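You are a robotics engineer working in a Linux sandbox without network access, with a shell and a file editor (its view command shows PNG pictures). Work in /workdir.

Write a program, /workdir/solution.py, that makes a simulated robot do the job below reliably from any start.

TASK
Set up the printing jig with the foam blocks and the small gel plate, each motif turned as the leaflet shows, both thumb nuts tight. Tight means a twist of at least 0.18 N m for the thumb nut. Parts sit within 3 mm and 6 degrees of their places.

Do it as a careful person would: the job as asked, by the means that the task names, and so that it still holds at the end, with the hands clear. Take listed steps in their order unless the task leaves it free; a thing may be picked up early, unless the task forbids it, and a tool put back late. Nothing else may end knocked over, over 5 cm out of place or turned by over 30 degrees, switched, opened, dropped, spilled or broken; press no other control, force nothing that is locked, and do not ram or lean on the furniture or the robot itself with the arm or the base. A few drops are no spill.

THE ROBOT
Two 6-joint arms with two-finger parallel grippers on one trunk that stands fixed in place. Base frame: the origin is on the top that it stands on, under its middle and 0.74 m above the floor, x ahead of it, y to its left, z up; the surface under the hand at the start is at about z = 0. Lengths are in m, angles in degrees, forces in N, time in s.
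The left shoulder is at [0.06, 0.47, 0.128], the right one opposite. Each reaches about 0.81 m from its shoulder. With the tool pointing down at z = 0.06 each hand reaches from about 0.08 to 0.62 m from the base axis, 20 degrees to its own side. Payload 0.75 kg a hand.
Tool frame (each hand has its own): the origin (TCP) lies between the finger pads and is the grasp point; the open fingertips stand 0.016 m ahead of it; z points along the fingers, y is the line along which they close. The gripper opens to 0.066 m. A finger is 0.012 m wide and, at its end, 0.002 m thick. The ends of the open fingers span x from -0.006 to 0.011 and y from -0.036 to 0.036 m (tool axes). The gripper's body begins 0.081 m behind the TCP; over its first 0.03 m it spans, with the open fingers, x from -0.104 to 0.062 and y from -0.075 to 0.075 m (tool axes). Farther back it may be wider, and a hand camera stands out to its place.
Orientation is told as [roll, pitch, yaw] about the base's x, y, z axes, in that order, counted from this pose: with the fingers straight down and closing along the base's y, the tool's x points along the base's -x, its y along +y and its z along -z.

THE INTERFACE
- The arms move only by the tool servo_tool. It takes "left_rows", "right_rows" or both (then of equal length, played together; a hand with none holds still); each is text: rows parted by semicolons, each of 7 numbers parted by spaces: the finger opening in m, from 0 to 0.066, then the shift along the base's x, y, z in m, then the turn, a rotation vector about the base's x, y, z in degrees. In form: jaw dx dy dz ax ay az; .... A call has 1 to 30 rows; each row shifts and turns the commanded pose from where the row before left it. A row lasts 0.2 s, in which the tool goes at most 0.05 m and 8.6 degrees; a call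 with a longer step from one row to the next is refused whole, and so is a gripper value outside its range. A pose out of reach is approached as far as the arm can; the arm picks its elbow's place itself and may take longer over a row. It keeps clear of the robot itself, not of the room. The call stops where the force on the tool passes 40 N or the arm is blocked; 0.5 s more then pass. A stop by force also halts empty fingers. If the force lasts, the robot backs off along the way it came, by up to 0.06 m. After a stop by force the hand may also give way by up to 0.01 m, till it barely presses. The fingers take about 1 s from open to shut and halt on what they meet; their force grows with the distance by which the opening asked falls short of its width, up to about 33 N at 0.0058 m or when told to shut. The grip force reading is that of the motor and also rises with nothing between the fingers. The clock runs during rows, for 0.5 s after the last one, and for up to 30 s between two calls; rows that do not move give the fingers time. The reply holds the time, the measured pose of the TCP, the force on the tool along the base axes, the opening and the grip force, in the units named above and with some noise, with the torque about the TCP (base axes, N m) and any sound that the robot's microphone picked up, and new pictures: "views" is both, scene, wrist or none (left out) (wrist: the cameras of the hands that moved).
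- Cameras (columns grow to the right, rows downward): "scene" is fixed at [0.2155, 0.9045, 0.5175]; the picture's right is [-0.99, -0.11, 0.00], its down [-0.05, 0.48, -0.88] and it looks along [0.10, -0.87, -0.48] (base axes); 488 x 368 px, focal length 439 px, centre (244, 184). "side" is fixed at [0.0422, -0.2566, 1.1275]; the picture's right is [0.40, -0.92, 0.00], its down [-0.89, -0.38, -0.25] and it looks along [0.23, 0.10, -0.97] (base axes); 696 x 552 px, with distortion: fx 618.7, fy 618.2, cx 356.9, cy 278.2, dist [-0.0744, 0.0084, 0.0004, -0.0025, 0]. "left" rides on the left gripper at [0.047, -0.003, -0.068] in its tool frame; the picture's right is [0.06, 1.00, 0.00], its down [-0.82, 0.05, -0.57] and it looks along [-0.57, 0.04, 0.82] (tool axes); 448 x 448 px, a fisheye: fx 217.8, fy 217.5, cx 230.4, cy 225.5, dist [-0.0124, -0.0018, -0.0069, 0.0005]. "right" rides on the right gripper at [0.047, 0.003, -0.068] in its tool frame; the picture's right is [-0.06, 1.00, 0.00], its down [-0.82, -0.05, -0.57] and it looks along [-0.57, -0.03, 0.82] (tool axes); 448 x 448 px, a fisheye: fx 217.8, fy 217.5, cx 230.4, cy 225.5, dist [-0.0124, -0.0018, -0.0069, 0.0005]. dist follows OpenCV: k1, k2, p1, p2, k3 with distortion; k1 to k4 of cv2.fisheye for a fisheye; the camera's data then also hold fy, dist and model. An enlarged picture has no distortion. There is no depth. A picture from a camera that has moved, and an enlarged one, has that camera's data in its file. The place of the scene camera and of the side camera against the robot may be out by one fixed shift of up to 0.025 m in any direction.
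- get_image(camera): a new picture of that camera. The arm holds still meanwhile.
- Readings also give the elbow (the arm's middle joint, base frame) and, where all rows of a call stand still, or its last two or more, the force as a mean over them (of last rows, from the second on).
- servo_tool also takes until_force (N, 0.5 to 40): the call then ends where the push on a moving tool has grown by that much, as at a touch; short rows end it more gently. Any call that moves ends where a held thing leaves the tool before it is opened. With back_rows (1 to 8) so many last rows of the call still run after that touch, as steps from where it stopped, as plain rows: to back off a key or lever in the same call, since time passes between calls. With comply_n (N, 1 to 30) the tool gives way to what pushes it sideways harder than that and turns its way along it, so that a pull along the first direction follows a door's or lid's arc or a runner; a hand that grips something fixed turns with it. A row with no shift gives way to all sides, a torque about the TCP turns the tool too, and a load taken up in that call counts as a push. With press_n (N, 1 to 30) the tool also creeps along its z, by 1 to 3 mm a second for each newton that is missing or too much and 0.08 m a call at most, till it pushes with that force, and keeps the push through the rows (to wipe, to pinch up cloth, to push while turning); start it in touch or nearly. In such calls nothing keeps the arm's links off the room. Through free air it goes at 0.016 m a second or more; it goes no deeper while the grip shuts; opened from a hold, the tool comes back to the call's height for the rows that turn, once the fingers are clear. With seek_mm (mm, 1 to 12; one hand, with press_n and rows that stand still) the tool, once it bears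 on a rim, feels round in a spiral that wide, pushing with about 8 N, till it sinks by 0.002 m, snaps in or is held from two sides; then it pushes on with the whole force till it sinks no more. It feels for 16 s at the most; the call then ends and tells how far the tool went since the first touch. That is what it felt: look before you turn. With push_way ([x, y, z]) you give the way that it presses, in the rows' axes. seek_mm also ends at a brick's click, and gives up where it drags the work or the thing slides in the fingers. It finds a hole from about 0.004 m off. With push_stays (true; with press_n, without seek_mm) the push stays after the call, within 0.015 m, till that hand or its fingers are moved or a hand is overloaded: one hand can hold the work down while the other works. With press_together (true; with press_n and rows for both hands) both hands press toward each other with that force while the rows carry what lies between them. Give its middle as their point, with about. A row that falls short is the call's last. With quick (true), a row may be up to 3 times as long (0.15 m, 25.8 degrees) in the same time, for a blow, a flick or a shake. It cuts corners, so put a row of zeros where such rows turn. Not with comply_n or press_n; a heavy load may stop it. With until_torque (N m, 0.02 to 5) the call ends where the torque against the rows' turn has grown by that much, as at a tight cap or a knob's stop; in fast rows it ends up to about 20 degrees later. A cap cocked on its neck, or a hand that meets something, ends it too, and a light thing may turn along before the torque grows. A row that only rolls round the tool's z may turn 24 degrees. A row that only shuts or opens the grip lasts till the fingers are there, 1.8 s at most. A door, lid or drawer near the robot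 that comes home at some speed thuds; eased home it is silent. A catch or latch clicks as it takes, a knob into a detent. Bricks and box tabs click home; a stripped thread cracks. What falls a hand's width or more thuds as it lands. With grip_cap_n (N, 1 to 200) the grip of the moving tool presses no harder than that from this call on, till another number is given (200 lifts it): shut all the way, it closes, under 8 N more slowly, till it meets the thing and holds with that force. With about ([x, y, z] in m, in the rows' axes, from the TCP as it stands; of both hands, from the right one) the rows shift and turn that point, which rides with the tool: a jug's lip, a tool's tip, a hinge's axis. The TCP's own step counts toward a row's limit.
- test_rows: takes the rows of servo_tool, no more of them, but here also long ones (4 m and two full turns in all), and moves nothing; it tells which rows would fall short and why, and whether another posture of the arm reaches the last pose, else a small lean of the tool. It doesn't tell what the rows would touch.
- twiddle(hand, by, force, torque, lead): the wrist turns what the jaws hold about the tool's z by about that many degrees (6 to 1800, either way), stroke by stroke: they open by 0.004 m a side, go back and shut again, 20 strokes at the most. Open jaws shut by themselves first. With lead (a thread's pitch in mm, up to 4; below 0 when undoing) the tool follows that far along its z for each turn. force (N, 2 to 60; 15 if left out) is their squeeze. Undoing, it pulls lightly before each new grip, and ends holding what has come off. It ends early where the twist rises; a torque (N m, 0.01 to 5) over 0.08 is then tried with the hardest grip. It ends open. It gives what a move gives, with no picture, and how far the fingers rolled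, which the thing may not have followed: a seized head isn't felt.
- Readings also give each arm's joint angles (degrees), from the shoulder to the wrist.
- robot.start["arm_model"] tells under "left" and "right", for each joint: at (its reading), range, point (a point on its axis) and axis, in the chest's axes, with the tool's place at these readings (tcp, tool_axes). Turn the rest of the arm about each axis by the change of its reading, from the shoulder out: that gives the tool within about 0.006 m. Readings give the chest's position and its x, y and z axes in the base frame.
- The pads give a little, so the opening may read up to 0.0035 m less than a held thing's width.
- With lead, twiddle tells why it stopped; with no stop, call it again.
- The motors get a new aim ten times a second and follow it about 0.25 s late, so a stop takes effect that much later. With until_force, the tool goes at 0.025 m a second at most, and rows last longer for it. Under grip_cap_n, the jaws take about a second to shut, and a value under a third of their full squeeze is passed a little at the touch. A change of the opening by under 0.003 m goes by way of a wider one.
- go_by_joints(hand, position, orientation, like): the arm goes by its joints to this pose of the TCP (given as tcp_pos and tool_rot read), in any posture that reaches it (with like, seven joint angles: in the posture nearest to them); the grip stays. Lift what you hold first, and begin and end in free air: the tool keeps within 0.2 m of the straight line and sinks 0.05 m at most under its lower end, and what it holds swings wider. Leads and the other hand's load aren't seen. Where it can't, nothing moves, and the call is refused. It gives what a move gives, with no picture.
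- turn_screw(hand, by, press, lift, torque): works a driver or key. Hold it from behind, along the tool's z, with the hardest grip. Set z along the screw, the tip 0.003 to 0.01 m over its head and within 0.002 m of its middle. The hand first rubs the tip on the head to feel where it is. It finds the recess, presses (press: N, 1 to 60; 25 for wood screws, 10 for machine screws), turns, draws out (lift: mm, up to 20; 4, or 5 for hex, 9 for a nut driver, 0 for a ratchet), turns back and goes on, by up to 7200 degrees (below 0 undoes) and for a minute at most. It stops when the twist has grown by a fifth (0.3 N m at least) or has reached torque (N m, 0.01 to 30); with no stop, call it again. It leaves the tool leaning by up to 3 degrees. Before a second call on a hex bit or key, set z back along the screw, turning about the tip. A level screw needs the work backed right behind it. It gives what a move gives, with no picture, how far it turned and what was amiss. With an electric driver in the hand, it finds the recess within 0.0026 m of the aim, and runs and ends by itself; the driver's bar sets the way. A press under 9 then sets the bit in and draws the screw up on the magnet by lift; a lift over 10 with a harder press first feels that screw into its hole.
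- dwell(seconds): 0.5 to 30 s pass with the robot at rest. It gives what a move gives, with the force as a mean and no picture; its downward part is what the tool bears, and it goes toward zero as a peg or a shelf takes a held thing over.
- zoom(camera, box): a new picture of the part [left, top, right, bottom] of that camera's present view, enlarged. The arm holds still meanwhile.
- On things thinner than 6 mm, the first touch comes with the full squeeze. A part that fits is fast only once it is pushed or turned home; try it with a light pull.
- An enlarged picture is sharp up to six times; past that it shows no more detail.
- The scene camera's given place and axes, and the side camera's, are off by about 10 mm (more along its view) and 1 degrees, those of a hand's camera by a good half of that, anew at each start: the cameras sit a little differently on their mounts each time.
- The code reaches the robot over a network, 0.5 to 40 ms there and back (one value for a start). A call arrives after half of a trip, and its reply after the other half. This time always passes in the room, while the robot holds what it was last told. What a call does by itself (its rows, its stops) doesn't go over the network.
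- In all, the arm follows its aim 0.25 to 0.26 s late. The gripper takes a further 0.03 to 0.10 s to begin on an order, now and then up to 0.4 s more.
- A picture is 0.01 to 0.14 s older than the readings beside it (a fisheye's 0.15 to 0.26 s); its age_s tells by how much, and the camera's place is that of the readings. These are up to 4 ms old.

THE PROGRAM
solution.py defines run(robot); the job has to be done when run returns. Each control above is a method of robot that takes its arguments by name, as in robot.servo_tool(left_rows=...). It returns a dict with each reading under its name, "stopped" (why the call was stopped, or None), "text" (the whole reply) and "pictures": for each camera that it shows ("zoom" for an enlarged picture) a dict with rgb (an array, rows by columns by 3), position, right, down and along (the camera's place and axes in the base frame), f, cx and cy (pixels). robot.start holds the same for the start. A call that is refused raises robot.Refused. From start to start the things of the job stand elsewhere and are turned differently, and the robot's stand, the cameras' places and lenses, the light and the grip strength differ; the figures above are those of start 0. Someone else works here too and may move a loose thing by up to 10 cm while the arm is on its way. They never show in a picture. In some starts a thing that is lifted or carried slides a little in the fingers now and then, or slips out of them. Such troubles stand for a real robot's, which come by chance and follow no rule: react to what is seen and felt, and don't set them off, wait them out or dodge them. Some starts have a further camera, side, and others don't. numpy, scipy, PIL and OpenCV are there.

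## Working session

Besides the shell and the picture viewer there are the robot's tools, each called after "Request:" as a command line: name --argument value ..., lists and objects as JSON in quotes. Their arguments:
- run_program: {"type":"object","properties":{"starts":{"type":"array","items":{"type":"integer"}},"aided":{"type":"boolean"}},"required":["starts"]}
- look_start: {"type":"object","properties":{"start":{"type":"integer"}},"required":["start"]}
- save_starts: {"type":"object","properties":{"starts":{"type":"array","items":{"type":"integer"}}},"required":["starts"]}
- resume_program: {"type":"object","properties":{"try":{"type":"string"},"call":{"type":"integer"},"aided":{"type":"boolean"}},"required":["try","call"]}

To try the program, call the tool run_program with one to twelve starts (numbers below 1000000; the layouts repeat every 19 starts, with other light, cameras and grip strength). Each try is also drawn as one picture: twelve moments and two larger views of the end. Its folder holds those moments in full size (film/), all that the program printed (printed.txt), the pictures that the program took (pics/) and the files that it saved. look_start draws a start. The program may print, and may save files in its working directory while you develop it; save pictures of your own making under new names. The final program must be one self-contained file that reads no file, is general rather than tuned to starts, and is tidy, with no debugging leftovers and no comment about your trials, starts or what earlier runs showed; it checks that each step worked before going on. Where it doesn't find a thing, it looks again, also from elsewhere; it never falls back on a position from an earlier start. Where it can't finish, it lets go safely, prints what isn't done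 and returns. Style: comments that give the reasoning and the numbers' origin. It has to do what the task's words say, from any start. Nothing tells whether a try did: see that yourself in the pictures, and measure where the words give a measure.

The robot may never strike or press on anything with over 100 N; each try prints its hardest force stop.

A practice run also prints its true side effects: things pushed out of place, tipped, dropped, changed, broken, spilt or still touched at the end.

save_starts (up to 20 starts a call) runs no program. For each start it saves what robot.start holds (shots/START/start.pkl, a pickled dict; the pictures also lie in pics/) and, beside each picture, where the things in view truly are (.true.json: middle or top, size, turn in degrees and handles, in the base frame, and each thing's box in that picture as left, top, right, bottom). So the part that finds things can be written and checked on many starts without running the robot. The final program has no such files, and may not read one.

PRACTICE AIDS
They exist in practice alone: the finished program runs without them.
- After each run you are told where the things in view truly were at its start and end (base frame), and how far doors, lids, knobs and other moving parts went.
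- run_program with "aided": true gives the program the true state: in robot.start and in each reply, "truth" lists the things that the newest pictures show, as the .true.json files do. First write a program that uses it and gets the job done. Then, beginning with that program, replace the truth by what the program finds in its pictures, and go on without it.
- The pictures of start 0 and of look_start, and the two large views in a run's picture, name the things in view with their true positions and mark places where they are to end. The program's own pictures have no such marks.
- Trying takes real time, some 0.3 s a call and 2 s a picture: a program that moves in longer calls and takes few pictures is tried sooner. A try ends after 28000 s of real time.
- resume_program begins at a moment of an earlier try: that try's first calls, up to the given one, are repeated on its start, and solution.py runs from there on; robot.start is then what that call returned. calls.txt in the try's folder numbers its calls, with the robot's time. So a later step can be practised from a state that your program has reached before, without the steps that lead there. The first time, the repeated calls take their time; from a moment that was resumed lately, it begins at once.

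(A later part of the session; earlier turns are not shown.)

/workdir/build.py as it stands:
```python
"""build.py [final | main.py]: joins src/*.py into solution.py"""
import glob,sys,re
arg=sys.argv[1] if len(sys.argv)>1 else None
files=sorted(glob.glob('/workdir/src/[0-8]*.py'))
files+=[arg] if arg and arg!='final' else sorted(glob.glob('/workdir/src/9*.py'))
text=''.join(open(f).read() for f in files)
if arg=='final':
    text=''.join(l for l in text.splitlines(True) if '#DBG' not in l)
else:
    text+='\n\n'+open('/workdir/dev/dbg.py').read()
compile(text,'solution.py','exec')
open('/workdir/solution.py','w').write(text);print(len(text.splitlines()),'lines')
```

```bash
cd /workdir && ls -la src dev | head -80 && wc -l src/*.py && python3 build.py && wc -l solution.py
```

```text
dev:
total 326200
drwxr-xr-x  2 agent agent      4096 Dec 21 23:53 .
drwxr-xr-x 12 agent agent      4096 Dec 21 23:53 ..
-rw-r--r--  1 agent agent       420 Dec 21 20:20 _main.py
-rw-r--r--  1 agent agent      1586 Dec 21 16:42 base0.py
-rw-r--r--  1 agent agent    707298 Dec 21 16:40 cal1.pkl
-rw-r--r--  1 agent agent       722 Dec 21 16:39 cal1.py
-rw-r--r--  1 agent agent       919 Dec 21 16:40 cal2.py
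-rw-r--r--  1 agent agent      1750 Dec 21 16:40 cal3.py
-rw-r--r--  1 agent agent       731 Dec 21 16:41 cal4.py
-rw-r--r--  1 agent agent    706981 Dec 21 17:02 cal5.pkl
-rw-r--r--  1 agent agent       916 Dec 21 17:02 cal5.py
-rw-r--r--  1 agent agent      1466 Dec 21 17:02 cal6.py
-rw-r--r--  1 agent agent       921 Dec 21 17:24 col.py
-rw-r--r--  1 agent agent      5125 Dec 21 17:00 core.py
-rw-r--r--  1 agent agent      2561 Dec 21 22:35 dbg.py
-rw-r--r--  1 agent agent       303 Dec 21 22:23 ed.py
-rw-r--r--  1 agent agent       678 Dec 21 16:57 fing.pkl
-rw-r--r--  1 agent agent       891 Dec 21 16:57 fing1.py
-rw-r--r--  1 agent agent      2662 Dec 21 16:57 fing2.py
-rw-r--r--  1 agent agent      6441 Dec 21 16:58 fing3.pkl
-rw-r--r--  1 agent agent      1690 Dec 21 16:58 fing3.py
-rw-r--r--  1 agent agent      1958 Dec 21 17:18 fr1.py
-rw-r--r--  1 agent agent       246 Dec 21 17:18 fr2.py
-rw-r--r--  1 agent agent      2057 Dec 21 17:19 fr3.py
-rw-r--r--  1 agent agent   7898912 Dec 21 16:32 jigfit.pkl
-rw-r--r--  1 agent agent      1008 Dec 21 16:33 kin0.py
-rw-r--r--  1 agent agent      6398 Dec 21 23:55 ksim.py
-rw-r--r--  1 agent agent   2338956 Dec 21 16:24 leaf.png
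-rw-r--r--  1 agent agent       735 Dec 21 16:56 leaf.py
-rw-r--r--  1 agent agent      2622 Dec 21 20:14 lib.py
-rw-r--r--  1 agent agent       731 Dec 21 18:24 m_bar.py
-rw-r--r--  1 agent agent      1956 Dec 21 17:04 m_blk.py
-rw-r--r--  1 agent agent      1616 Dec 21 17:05 m_blk2.py
-rw-r--r--  1 agent agent      1602 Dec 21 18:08 m_blk3.py
-rw-r--r--  1 agent agent       476 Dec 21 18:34 m_fn.py
-rw-r--r--  1 agent agent      1452 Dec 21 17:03 m_frame.py
-rw-r--r--  1 agent agent       830 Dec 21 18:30 m_gel.py
-rw-r--r--  1 agent agent       528 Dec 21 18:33 m_gel2.py
-rw-r--r--  1 agent agent       782 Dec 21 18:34 m_gel3.py
-rw-r--r--  1 agent agent  72267540 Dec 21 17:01 m_jig.pkl
-rw-r--r--  1 agent agent      1219 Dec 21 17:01 m_jig.py
-rw-r--r--  1 agent agent      1017 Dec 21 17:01 m_jig2.py
-rw-r--r--  1 agent agent      1376 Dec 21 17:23 m_rest.py
-rw-r--r--  1 agent agent    696190 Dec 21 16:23 m_scene0.jpg
-rw-r--r--  1 agent agent    666182 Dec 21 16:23 m_scene10.jpg
-rw-r--r--  1 agent agent    719669 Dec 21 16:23 m_side0.jpg
-rw-r--r--  1 agent agent    646132 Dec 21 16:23 m_side10.jpg
-rw-r--r--  1 agent agent       417 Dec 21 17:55 main1.py
-rw-r--r--  1 agent agent       631 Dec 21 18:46 main_meas.py
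-rw-r--r--  1 agent agent      2649 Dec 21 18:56 main_nut.py
-rw-r--r--  1 agent agent      2029 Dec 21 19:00 main_nut2.py
-rw-r--r--  1 agent agent       383 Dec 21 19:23 main_res.py
-rw-r--r--  1 agent agent      2162 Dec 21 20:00 main_seek.py
-rw-r--r--  1 agent agent      1539 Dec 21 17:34 main_survey.py
-rw-r--r--  1 agent agent      1409 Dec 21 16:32 meas_jig.py
-rw-r--r--  1 agent agent       748 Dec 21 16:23 mont.py
-rw-r--r--  1 agent agent   2880454 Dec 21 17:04 motif.pkl
-rw-r--r--  1 agent agent       502 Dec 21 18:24 param.py
-rw-r--r--  1 agent agent    509280 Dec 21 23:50 s.png
-rw-r--r--  1 agent agent    964569 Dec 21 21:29 s1.png
-rw-r--r--  1 agent agent   3861688 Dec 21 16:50 s2.png
-rw-r--r--  1 agent agent       609 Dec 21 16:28 sheet.py
-rw-r--r--  1 agent agent       812 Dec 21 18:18 show.py
-rw-r--r--  1 agent agent     95644 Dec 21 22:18 solution_029.py
-rw-r--r--  1 agent agent     99169 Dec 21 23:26 solution_031.py
-rw-r--r--  1 agent agent 238459110 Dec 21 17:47 sv.pkl
-rw-r--r--  1 agent agent       625 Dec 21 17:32 t1.py
-rw-r--r--  1 agent agent       681 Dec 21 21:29 t10.py
-rw-r--r--  1 agent agent       459 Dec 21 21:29 t11.py
-rw-r--r--  1 agent agent       469 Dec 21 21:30 t12.py
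-rw-r--r--  1 agent agent       226 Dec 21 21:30 t13.py
-rw-r--r--  1 agent agent       780 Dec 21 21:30 t14.py
-rw-r--r--  1 agent agent       710 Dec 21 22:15 t15.py
-rw-r--r--  1 agent agent       453 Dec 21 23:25 t16.py
-rw-r--r--  1 agent agent       905 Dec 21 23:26 t17.py
-rw-r--r--  1 agent agent       524 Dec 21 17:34 t2.py
-rw-r--r--  1 agent agent       937 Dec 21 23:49 t20.py
-rw-r--r--  1 agent agent      1059 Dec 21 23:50 t21.py
    93 src/10_geom.py
     8 src/15_setback.py
   184 src/20_shapes.py
   227 src/30_vision.py
   227 src/40_arm.py
   130 src/50_parts.py
    34 src/55_calib.py
   111 src/60_scene.py
   205 src/65_plan.py
   265 src/70_moves.py
   378 src/75_fitting.py
    18 src/90_main.py
  1880 total
1951 lines
1951 solution.py
```

```bash
cd /workdir && cat src/75_fitting.py src/90_main.py
```

```text
# ---------------------------------------------------------------- fitting the parts into the jig

# Each part's place in the jig (mm), in the leaflet's order: blocks row by row from the studs, bar, gel, frame, nuts.
SEATS = {'tree': (-18.4, 29.2, 10.5), 'heart': (-58.5, 29.2, 10.5), 'fish': (-18.4, -10.9, 10.5),
         'house': (-58.5, -10.9, 10.5), 'boat': (-18.4, -51, 10.5), 'moon': (-58.5, -51, 10.5),
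         'bar': (-86.4, -11, 10.5), 'gel': (58.5, -11, 3.5), 'frame': (0, 0, 8),
         'nut': (80, 72, 24), 'other nut': (-80, 72, 24)}

# The ways in, as (x, y, z in mm from the seat, lean about x and y in degrees). The pockets leave 0.7 mm of play,
# less than the arm's tremor; so each part comes in with room to spare and is pushed against its neighbours or the
# walls. The arm is soft: a command 3 mm beyond them presses with about 1 N.
WALL_WAY = ((-3, -3, 24), (-3, -3, 6), (-3, 3, 6), (4, 2, 6), (2, 2, -2))
ROW_WAY = ((-3, -3, 24), (-3, -3, 13.5), (-3, 3, 13.5), (-3, 3, 5), (4, 1, 5), (2, 0, -2))
NOOK_WAY = ((-3, -3, 24), (-3, -3, 13.5), (-3, 3, 13.5), (4, 2.5, 13.5), (2, 2, -2))
WAYS_IN = {'tree': WALL_WAY, 'heart': WALL_WAY, 'fish': WALL_WAY, 'house': NOOK_WAY, 'boat': ROW_WAY, 'moon': NOOK_WAY,
           'bar': ((-4, 0, 24), (-4, 0, 13.5), (4, 0, 13.5), (2, 0, -2)),
           # The gel plate dips one corner into its pocket, then that whole long edge, and then the rest.
           'gel': ((-4, -3, 22, -2.5, 6), (-4, -3, 11.5, -2.5, 6), (-4, 4, 11.5, -2.5, 6), (-4, 2.5, 8, 0, 6),
                   (5, 1.5, 8, 0, 6), (4.5, 1, 2.5, 0, 3.5), (2, 1, -2))}

# Points of each part's top (mm) at which a finger presses it home and feels how high it lies.
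TOUCH_POINTS = {'bar': ((0, -45, 0), (0, 45, 0)), 'gel': ((0, -45, 8.5), (0, 45, 8.5)),
                'frame': ((-57, 72, 0), (57, 72, 0), (16, -55, 0)), **{name: ((0, 0, 2),) for name in BLOCKS}}

START_OF_THREAD = 6 * MM  # how far over its seat a nut rests on the stud's tip
# Twists on a nut (N m). Seated, it takes 0.0065 more for each degree. TIGHT is the 0.18 asked for, with a margin
# for the reading's noise of 0.04; the fingers begin to slip at about 0.3.
DRAGGING, TIGHT = 0.07, 0.26


def waypoint(x, y, z, about_x=0, about_y=0):
    return pose(rx(about_x * DEG) @ ry(about_y * DEG), np.array([x, y, z]) * MM)


class Job(Worker):
    def seat(self, part):
        return self.scene.jig.T @ shift(*np.array(SEATS[part.name]) * MM)

    def misplacement(self, part, T):
        """The twist from the part's seat to its pose T."""
        return untwist(inv(self.seat(part)) @ part.turned_like(T, self.seat(part)))

    def find_jig(self, arm, view):
        """Take the jig's pose from this picture, or else from higher up. Tells whether hand and jig are as they were."""
        scene, jig, before = self.scene, self.scene.jig, self.scene.jig.T
        scene.put(jig, flat(*before[:2, 3], JIG_Z, yaw_of(before)))
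        if scene.locate(view, jig, spread(0.7, 1, 2.5, 1.5)):
            return np.linalg.norm((jig.T - before)[:2, 3]) < 8 * MM
        for _ in range(2):
            self.lift(arm, 60 * MM)
            if scene.locate(arm.look(), jig):
                return False
        self.free_hand()
        self.seek(jig, jig.T[:2, 3])
        raise Setback('the jig was not where it had been')

    def poke(self, *points):
        """Lead the end of the shut fingers down to the first point and on through the others, and up again.

        The points are in the jig's frame and may lie within what is touched. Returns where the end got to."""
        jig, options = self.scene.jig.T, []
        for arm in self.arms:
            for turn in range(0, 360, 90):
                for pitch in (0, -12, 12, -25, 25):
                    R = jig[:3, :3] @ rz(turn * DEG) @ DOWN @ ry(pitch * DEG)
                    poses = [pose(R, p - R @ TIP) for p in apply(jig, points)]
                    poses = [raised(poses[0], 24 * MM)] + poses
                    if all(map(arm.reaches, poses)) and self.scene.arm_room(arm, poses[0], 0) > 0:
                        turning = np.linalg.norm(rotvec(R.T @ arm.tool[:3, :3]))
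                        options.append((abs(pitch) + 40 * (arm not in self.busy) + 5 * turning, arm, poses))
        if not options:
            raise Setback('no hand reaches into the jig')
        _, arm, poses = min(options, key=lambda o: o[0])
        self.use(arm)
        self.travel(arm, poses[0], 0)
        for T in poses[1:]:
            arm.go(T, pace=5 * MM, free=False)
        end = apply(inv(jig) @ arm.tool, TIP) - 5 * MM * abs(arm.tool[2, 0]) * UP  # pitched, a corner touches first
        say('  poke', np.array(points[-1]) / MM, '->', end / MM)  #DBG
        self.lift(arm, 20 * MM)
        return end

    def press_home(self, part):
        """Press on a part's top. Returns by how much it stays too high."""
        points = (np.array(TOUCH_POINTS[part.name]) + SEATS[part.name]) * MM
        return max(self.poke(p - 6 * MM * UP)[2] - p[2] for p in points)

    def nudge(self, part, side):
        """Push a part to its seat from one side, given as an axis of the jig."""
        half = np.abs(side) @ part.shape.high
        edge = apply(inv(self.scene.jig.T) @ part.turned_like(part.T, self.seat(part)), half * side - 5 * MM * UP)
        end = np.array(SEATS[part.name]) * MM + half * side
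        self.poke(edge + 10 * MM * side, np.r_[end[:2], edge[2]])

    def wiggle(self, T, radius):
        """Rub the held part round its pose T in a circle, rocking it about the vertical, so that it finds its way in."""
        circle = [flat(radius * np.cos(a), radius * np.sin(a), 0, 0.4 * DEG * radius / MM * np.sin(2 * a))
                  for a in np.arange(0, 361, 30) * DEG]
        self.held.arm.follow([T @ step @ self.held.G for step in circle + [np.eye(4)]], free=False)

    def held_height(self):
        return self.misplacement(self.held.part, self.held.carried())[5]

    def take_aim(self, step):
        """Bring the held part to this step from its seat, and see there how it sits and where the jig stands."""
        grasp, arm, part = self.held, self.held.arm, self.held.part
        for _ in range(3):
            self.travel(arm, self.seat(part) @ step @ grasp.G)
            view = arm.look()
            self.check_hold(view)
            self.find_jig(arm, view)
            off = untwist(inv(self.seat(part) @ step) @ grasp.carried())
            if np.linalg.norm(off[3:]) < 6 * MM and np.linalg.norm(off[:3]) < 3 * DEG:
                return
        self.travel(arm, self.seat(part) @ step @ grasp.G)

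    def lead_in(self, turn):
        """Lead the held part along its way in. Returns how far over its seat the fingers let it get."""
        grasp, arm, part = self.held, self.held.arm, self.held.part
        way = [waypoint(*point) @ turn for point in WAYS_IN[part.name]]
        self.take_aim(way[0])
        seat = self.seat(part)
        drop = grasp.drop(seat @ turn, 9.5 * MM)
        if drop == np.inf:
            raise Setback(f'the {part.name} sits too deep in the fingers')
        for T in way[1:]:
            arm.go(seat @ raised(T, max(0, drop - 5 * MM - T[2, 3]) if drop else 0) @ grasp.G, pace=4 * MM, free=False)
            e = untwist(inv(seat) @ grasp.carried() @ inv(turn))  #DBG
            say('  at', T[:3, 3] / MM, '->', e[3:] / MM, e[:3] / DEG, 'drop', drop / MM)  #DBG
        return drop

    def insert(self, turn):
        """Put the held part into its seat, as deep as the fingers let it, and let it go."""
        for _ in range(4):
            deep_enough = self.lead_in(turn) + 3 * MM
            for radius in (1.5 * MM, 2.5 * MM, 3.5 * MM):
                if self.held_height() > deep_enough:
                    say('  wiggle', self.held_height() / MM)  #DBG
                    self.wiggle(raised(self.seat(self.held.part) @ turn, self.held_height() - 6 * MM), radius)
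            if self.held_height() < deep_enough:
                break
        self.let_go(self.held.arm, self.held.width + 4 * MM)

    def hang_frame(self):
        """Lead the held frame down over both studs, and let it go.

        Its holes leave 0.5 mm of play, and both at once are hard to hit. So the hole under the camera is dipped by
        3 mm and set on its stud; then the frame is swung about that stud till the other hole drops on too."""
        grasp, arm, part = self.held, self.held.arm, self.held.part
        side = np.sign(grasp.G[0, 0])
        hole = shift(side * STUDS[1][0] * MM, STUDS[1][1] * MM, -PLATE)

        def tool(seat, height, swing=0.0, dip=1.2):
            return seat @ shift(z=height * MM) @ hole @ pose(rz(swing * DEG) @ ry(side * dip * DEG)) @ inv(hole) @ grasp.G

        for x, y, swing in ((0, 0, 0.6), (0, 0, 1.2), (1, 0, 1.2), (-1, 0, 1.2), (0, 1, 1.2), (0, -1, 1.2), (0, 0, 1.8)):
            # Right over it, the frame would hide too much of the jig.
            asides = [waypoint(*xy, 26) for xy in ((-35, -40), (0, -40), (-35, 0), (0, -20), (0, 0))]
            self.take_aim(next((step for step, T in ((step, self.seat(part) @ step @ grasp.G) for step in asides)
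                                if arm.reaches(T) and self.room_at(arm, T) > 10 * MM), asides[-1]))
            seat = self.seat(part) @ shift(x * MM, y * MM)
            arm.go(tool(seat, 25), pace=12 * MM)
            arm.go(tool(seat, 19.5), pace=3 * MM)
            aim = arm.settle(tool(seat, 19.5), 0.7 * MM, (inv(grasp.G) @ hole)[:3, 3])
            seat = aim @ inv(tool(seat, 19.5)) @ seat
            at = lambda: untwist(inv(self.seat(part) @ hole) @ grasp.carried() @ hole)[[3, 4, 5, 0, 1, 2]] / ([MM] * 3 + [DEG] * 3)  #DBG
            w0 = at()  #DBG
            arm.go(tool(seat, 10.5), pace=2.5 * MM, free=False)  # a harder push would tilt it in the fingers
            w1 = at()  #DBG
            arm.follow([tool(seat, 10.5, swing * np.sin(a)) for a in np.linspace(0, 2 * np.pi, 25)], free=False)
            w2 = at()  #DBG
            arm.go(tool(seat, 5, dip=0), pace=2.5 * MM, free=False)
            say('HANG', x, y, w0, w1, w2, at(), self.held_height() / MM)  #DBG
            if self.held_height() < 9 * MM:
                arm.go(tool(seat, -6, dip=0), pace=4 * MM, free=False)
                say('  hung', at())  #DBG
                if self.held_height() < 6 * MM:  # else a window has caught on a block
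                    return self.let_go(arm, grasp.width + 8 * MM)
            arm.go(tool(seat, 26, dip=0), pace=4 * MM, free=False)
        raise Setback('the frame does not find its studs')

    def bed(self, part):
        """Check that a part sits in its place, and help it in if it nearly does. Tells whether it sits."""
        for attempt in range(4):
            arm = self.busy[0]
            if attempt:
                self.lift(arm, 20 * MM, OPEN)
            view = arm.look()
            found = self.scene.locate(view, part)
            if part.name != 'frame':  # which hides the jig
                self.find_jig(arm, view)
            if not found:
                self.seek(part, part.T[:2, 3])
            below = min(0, self.misplacement(part, part.T)[5])
            if found:  # it can't lie below its seat: the picture has then misjudged how far away it is
                ray = part.T[:3, 3] - view.eye[:3, 3]
                part.T = shift(*(-below * ray / min(ray[2], -0.6 * np.linalg.norm(ray)))) @ part.T
            off = self.misplacement(part, part.T)
            say('PLACED', part.name, off[3:] / MM, off[:3] / DEG)  #DBG
            aside, high, tilt = np.abs(off[3:5]).max(), off[5], np.linalg.norm(off[:2])
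            if max(aside, high) > 16 * MM or abs(off[2]) > 15 * DEG or tilt > 35 * DEG:
                return False
            # Blocks and the frame show their poses well; with one stud in its hole, the frame would tilt by 2.5 degrees.
            level = tilt < (4 if part.name in BLOCKS else 1.4) * DEG and abs(off[2]) < 4 * DEG
            if part.name not in ('bar', 'gel') and level and aside < 2.5 * MM and high < 3 * MM:
                return True
            # The others fill their places, so for them the height tells all.
            if aside < (2.5 if part.name in BLOCKS else 6) * MM and abs(off[2]) < 4 * DEG and self.press_home(part) < 2.8 * MM:
                return True
            if part.name == 'frame':  # it hangs on the studs, or lies beside them
                return False
            # Push from the side that stands out or rides up.
            lean = off[3:5] + 20 * MM * np.array([-off[1], off[0]])
            self.nudge(part, np.eye(3)[np.abs(lean).argmax()] * np.sign(lean[np.abs(lean).argmax()]))
        return False

    def sight_stud(self, turn):
        """The held nut's seat, from one picture of nut and stud: the jig's pose gives it to a millimetre only."""
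        grasp, arm, part = self.held, self.held.arm, self.held.part
        for aside in (16 * MM, 24 * MM, 20 * MM):  # right over it, the nut would hide the stud from the camera
            T = arm.over(raised(self.seat(part) @ turn, 14 * MM) @ grasp.G, 6 * MM)
            beside = shift(*(-aside * unit(T[:3, 0] * (1, 1, 0)))) @ T
            self.travel(arm, beside if arm.reaches(beside) and self.room_at(arm, beside) > 4 * MM else T)
            view = arm.look()
            self.check_hold(view)
            if not self.find_jig(arm, view):
                continue
            found = fit_around(view, STUD, self.seat(part), spread(0.1, 0.1, 1.5, 0.3), 3, [(NUT, part.T)])
            say('stud', found.seen, found.share, self.misplacement(part, found.T)[3:] / MM)  #DBG
            log('stud', self.seat(part), (found.T, found.seen, found.share))  #DBG
            if found.seen > 15 and found.share > 0.55:
                return found.T
        return self.seat(part)

    def comes_loose(self):
        """Whether a light pull lifts the held nut. If it does not, the thread has it, and it is let go.

        A loose nut follows the pull of 7 mm; a fast one lifts the jig's corner by half of that at most."""
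        arm, before = self.held.arm, self.held.arm.tool
        arm.go(raised(before, 7 * MM), pace=3 * MM, free=False)
        say('pull', (arm.tool - before)[2, 3] / MM, 'w', arm.width / MM)  #DBG
        if arm.tool[2, 3] - before[2, 3] > 5 * MM or arm.width < self.held.width - 6 * MM:
            return True
        arm.go(before, pace=3 * MM, free=False)
        self.let_go(arm, self.held.width + 12 * MM)
        return False

    def set_on_stud(self):
        """Set the held nut on its stud, start the thread, and let it go."""
        grasp, arm, part = self.held, self.held.arm, self.held.part
        turns = grasp.stroke(self.seat(part))
        # The hole takes the stud from about 1 mm off. Later tries aim off, most of all along the camera's view.
        for x, y in ((-0.7, 0), (-1.4, 0), (0, 0), (-0.7, 1), (-0.7, -1), (-2.2, 0), (1, 0), (-0.7, 0)) if turns else ():
            seat = self.sight_stud(turns[0])
            seat0 = seat  #DBG
            seat = shift(*((seat @ turns[0] @ grasp.G)[:3, :2] @ (x * MM, y * MM))) @ seat
            over = raised(seat @ turns[0], START_OF_THREAD + 4.5 * MM) @ grasp.G
            arm.go(arm.over(over, 5 * MM), over, pace=6 * MM)
            over = arm.settle(over, 0.8 * MM, TIP)
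            w0 = ((grasp.carried() - seat0)[:3, 3] @ arm.tool[:3, :3] * (1, 1, -1)) / MM  #DBG
            arm.go(raised(over, -7.5 * MM), pace=3 * MM, free=False)
            w1 = ((grasp.carried() - seat0)[:3, 3] @ arm.tool[:3, :3] * (1, 1, -1)) / MM  #DBG
            self.turn_nut(grasp, seat, turns, START_OF_THREAD)
            w2 = ((grasp.carried() - seat0)[:3, 3] @ arm.tool[:3, :3] * (1, 1, -1)) / MM  #DBG
            say('ON STUD', x, y, w0, w1, w2)  #DBG
            if not self.comes_loose():
                return
        raise Setback(f'the {part.name} does not find its stud')

    def turn_nut(self, grasp, seat, turns, height):
        """One stroke with the fingers on the nut, which is that far over its seat. Tells whether it got tight."""
        arm = grasp.arm
        # The command keeps 3 mm under the nut, which sinks 1 mm a turn: that light push starts the thread.
        poses = [raised(seat @ T, height - 3 * MM - i * MM / 90) @ grasp.G for i, T in enumerate(turns)]
        i, twists = 0, [0, 0]
        while i < len(poses) - 1:
            # The twist is read every 24 degrees, and every 4 once the nut drags.
            before, i = i, min(i + (1 if twists[-1] > DRAGGING else 6), len(poses) - 1)
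            arm.follow(poses[i:before:-2][::-1], free=False, rest=0)
            arm.roll_torques.append(arm.roll_torque)
            twists.append(arm.roll_torque - np.median(arm.roll_torques))  # most readings are of friction alone
            (twists[-1] > DRAGGING or i % 42 == 0) and say('  turn', 4 * i, 'M %.3f net %.3f' % (arm.roll_torque, twists[-1]), 'q5', arm.q[5] / DEG, self.misplacement(grasp.part, grasp.carried())[3:] / MM, arm.width / MM)  #DBG
            # The second test is for a weak grip, which slips round the nut before it gives the full twist.
            if np.mean(twists[-2:]) > TIGHT or np.median(([0] * 9 + twists)[-9:]) > 0.8 * TIGHT:
                return True
        return False

    def nut_height(self, grasp, turn, height):
        """How far a nut, last that far over its seat, stands over it now; None if it is not on its stud."""
        arm, part, scene = grasp.arm, grasp.part, self.scene
        self.use(arm)
        self.travel(arm, arm.over(raised(self.seat(part) @ turn, height) @ grasp.G, HOVER), OPEN)
        view = arm.look()
        if not self.find_jig(arm, view):
            raise Setback('the jig had to be found anew')
        # On its stud it can only rise or sink, so a poorer fit will do than anywhere else.
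        found = part.refine(view, raised(self.seat(part), height), spread(1, 1, 1, 2), scene.others(part))
        log('locate', part.name, part.T, (found.T, found.seen, found.share))  #DBG
        part.T = found.T
        if found.share < 0.55 or found.seen < 25 or np.linalg.norm(self.misplacement(part, part.T)[3:5]) > 3 * MM:
            self.seek(part, part.T[:2, 3])
        off = self.misplacement(part, part.T)
        say('NUT', found.seen, found.share, off[3:] / MM, off[:2] / DEG, 'expected', height / MM)  #DBG
        return off[5] if np.linalg.norm(off[3:5]) < 6 * MM else None

    def screw(self, part):
        """Turn a nut on its stud till it is tight. Tells whether it is; if not, it is to be put on anew."""
        strokes = [(g, g.stroke(raised(self.seat(part), 4 * MM))) for g in all_grasps(self.scene, self.arms, part, turns=(0,))]
        grasp, turns = max(strokes, key=lambda s: len(s[1]) - 0.15 * s[0].cost - s[0].blame() + 5 * (s[0].arm in self.busy))
        self.chosen = grasp
        say('screw', grasp.label, 4 * len(turns))  #DBG
        arm, opening = grasp.arm, grasp.width + 12 * MM
        height, tight, turned = np.clip(self.misplacement(part, part.T)[5], 0, START_OF_THREAD), False, 0
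        while turns and turned < 12:  # the thread has 6 turns
            height = self.nut_height(grasp, turns[-1 if tight else 0], height)
            if height is None or (turned > 4 and height > START_OF_THREAD - 1.5 * MM):
                return False  # it fell off, or the thread does not take
            if tight:
                if height < 2.5 * MM:
                    return True
                break
            part.T = raised(self.seat(part) @ turns[0], height)
            self.use(arm)
            self.travel(arm, arm.over(part.T @ grasp.G, HOVER), OPEN)
            turned += len(turns) / 90
            try:
                self.close_on(grasp, opening)
                tight = self.turn_nut(grasp, self.seat(part), turns, height)
                height = max(0, height - len(turns) / 90 * MM)
            except Setback as trouble:  # the next stroke makes up for it  #DBG
                say('SETBACK stroke', trouble)  #DBG
            except Setback:
                pass  # the next stroke makes up for it
            self.let_go(arm, opening)
        raise Setback(f'the {part.name} does not come down on the frame')

    def bring(self, part):
        """Pick a part up and take it to its place, or to where it can be gripped for that. Tells which."""
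        way = [waypoint(x, y, 0, *lean) for x, y, _, *lean in WAYS_IN.get(part.name, ())]
        target, final = self.pick(part, self.seat(part), way)
        if part.name in NUTS and np.linalg.norm((part.T - self.seat(part))[:2, 3]) < 15 * MM and not self.comes_loose():
            return True
        if not final:
            self.set_down(target)
        elif part.name in NUTS:
            self.set_on_stud()
        elif part.name == 'frame':
            self.hang_frame()
        else:
            self.insert(inv(self.seat(part)) @ target)
        return final

    def fit_part(self, part):
        scene, reason, astray, patience = self.scene, 'it does not go in', True, 12
        while True:
            if patience <= 0:
                raise Setback(reason)
            self.chosen, patience = None, patience - 1
            try:
                self.free_hand()
                if astray or part.T is None or np.abs(self.misplacement(part, part.T)[3:]).max() > 16 * MM:
                    astray = False  # if it slips on the way, it may well fall into its place
                    if not self.bring(part):
                        astray = True
                        continue
                if self.screw(part) if part.name in NUTS else self.bed(part):
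                    break
                astray = True
            except Setback as trouble:
                reason, patience = trouble, patience - 5 * isinstance(trouble, Lost)
                say('SETBACK', trouble)  #DBG
            part.failed += [self.chosen] if self.chosen else []
        scene.fitted.append(part)
        part.T = flat(*part.T[:2, 3], self.seat(part)[2, 3], yaw_of(part.T))
        if part.name in ('bar', 'gel', 'frame'):
            scene.lock()


def run(robot):
    job = Job(robot)
    job = Job(Counted(robot))  #DBG
    try:
        job.survey()
        for name in SEATS:
            dump(job)  #DBG
            job.fit_part(job.scene.parts[name])
    except (Setback, robot.Refused) as trouble:
        missing = [name for name in SEATS if job.scene.parts[name] not in job.scene.fitted]
        print(f'Not done: {", ".join(missing)}. Stopped at the {missing[0]}: {trouble}.')
    try:
        job.finish()
    except (Setback, robot.Refused) as trouble:
        print(f'The hands could not be parked: {trouble}.')
    say('END')  #DBG
```

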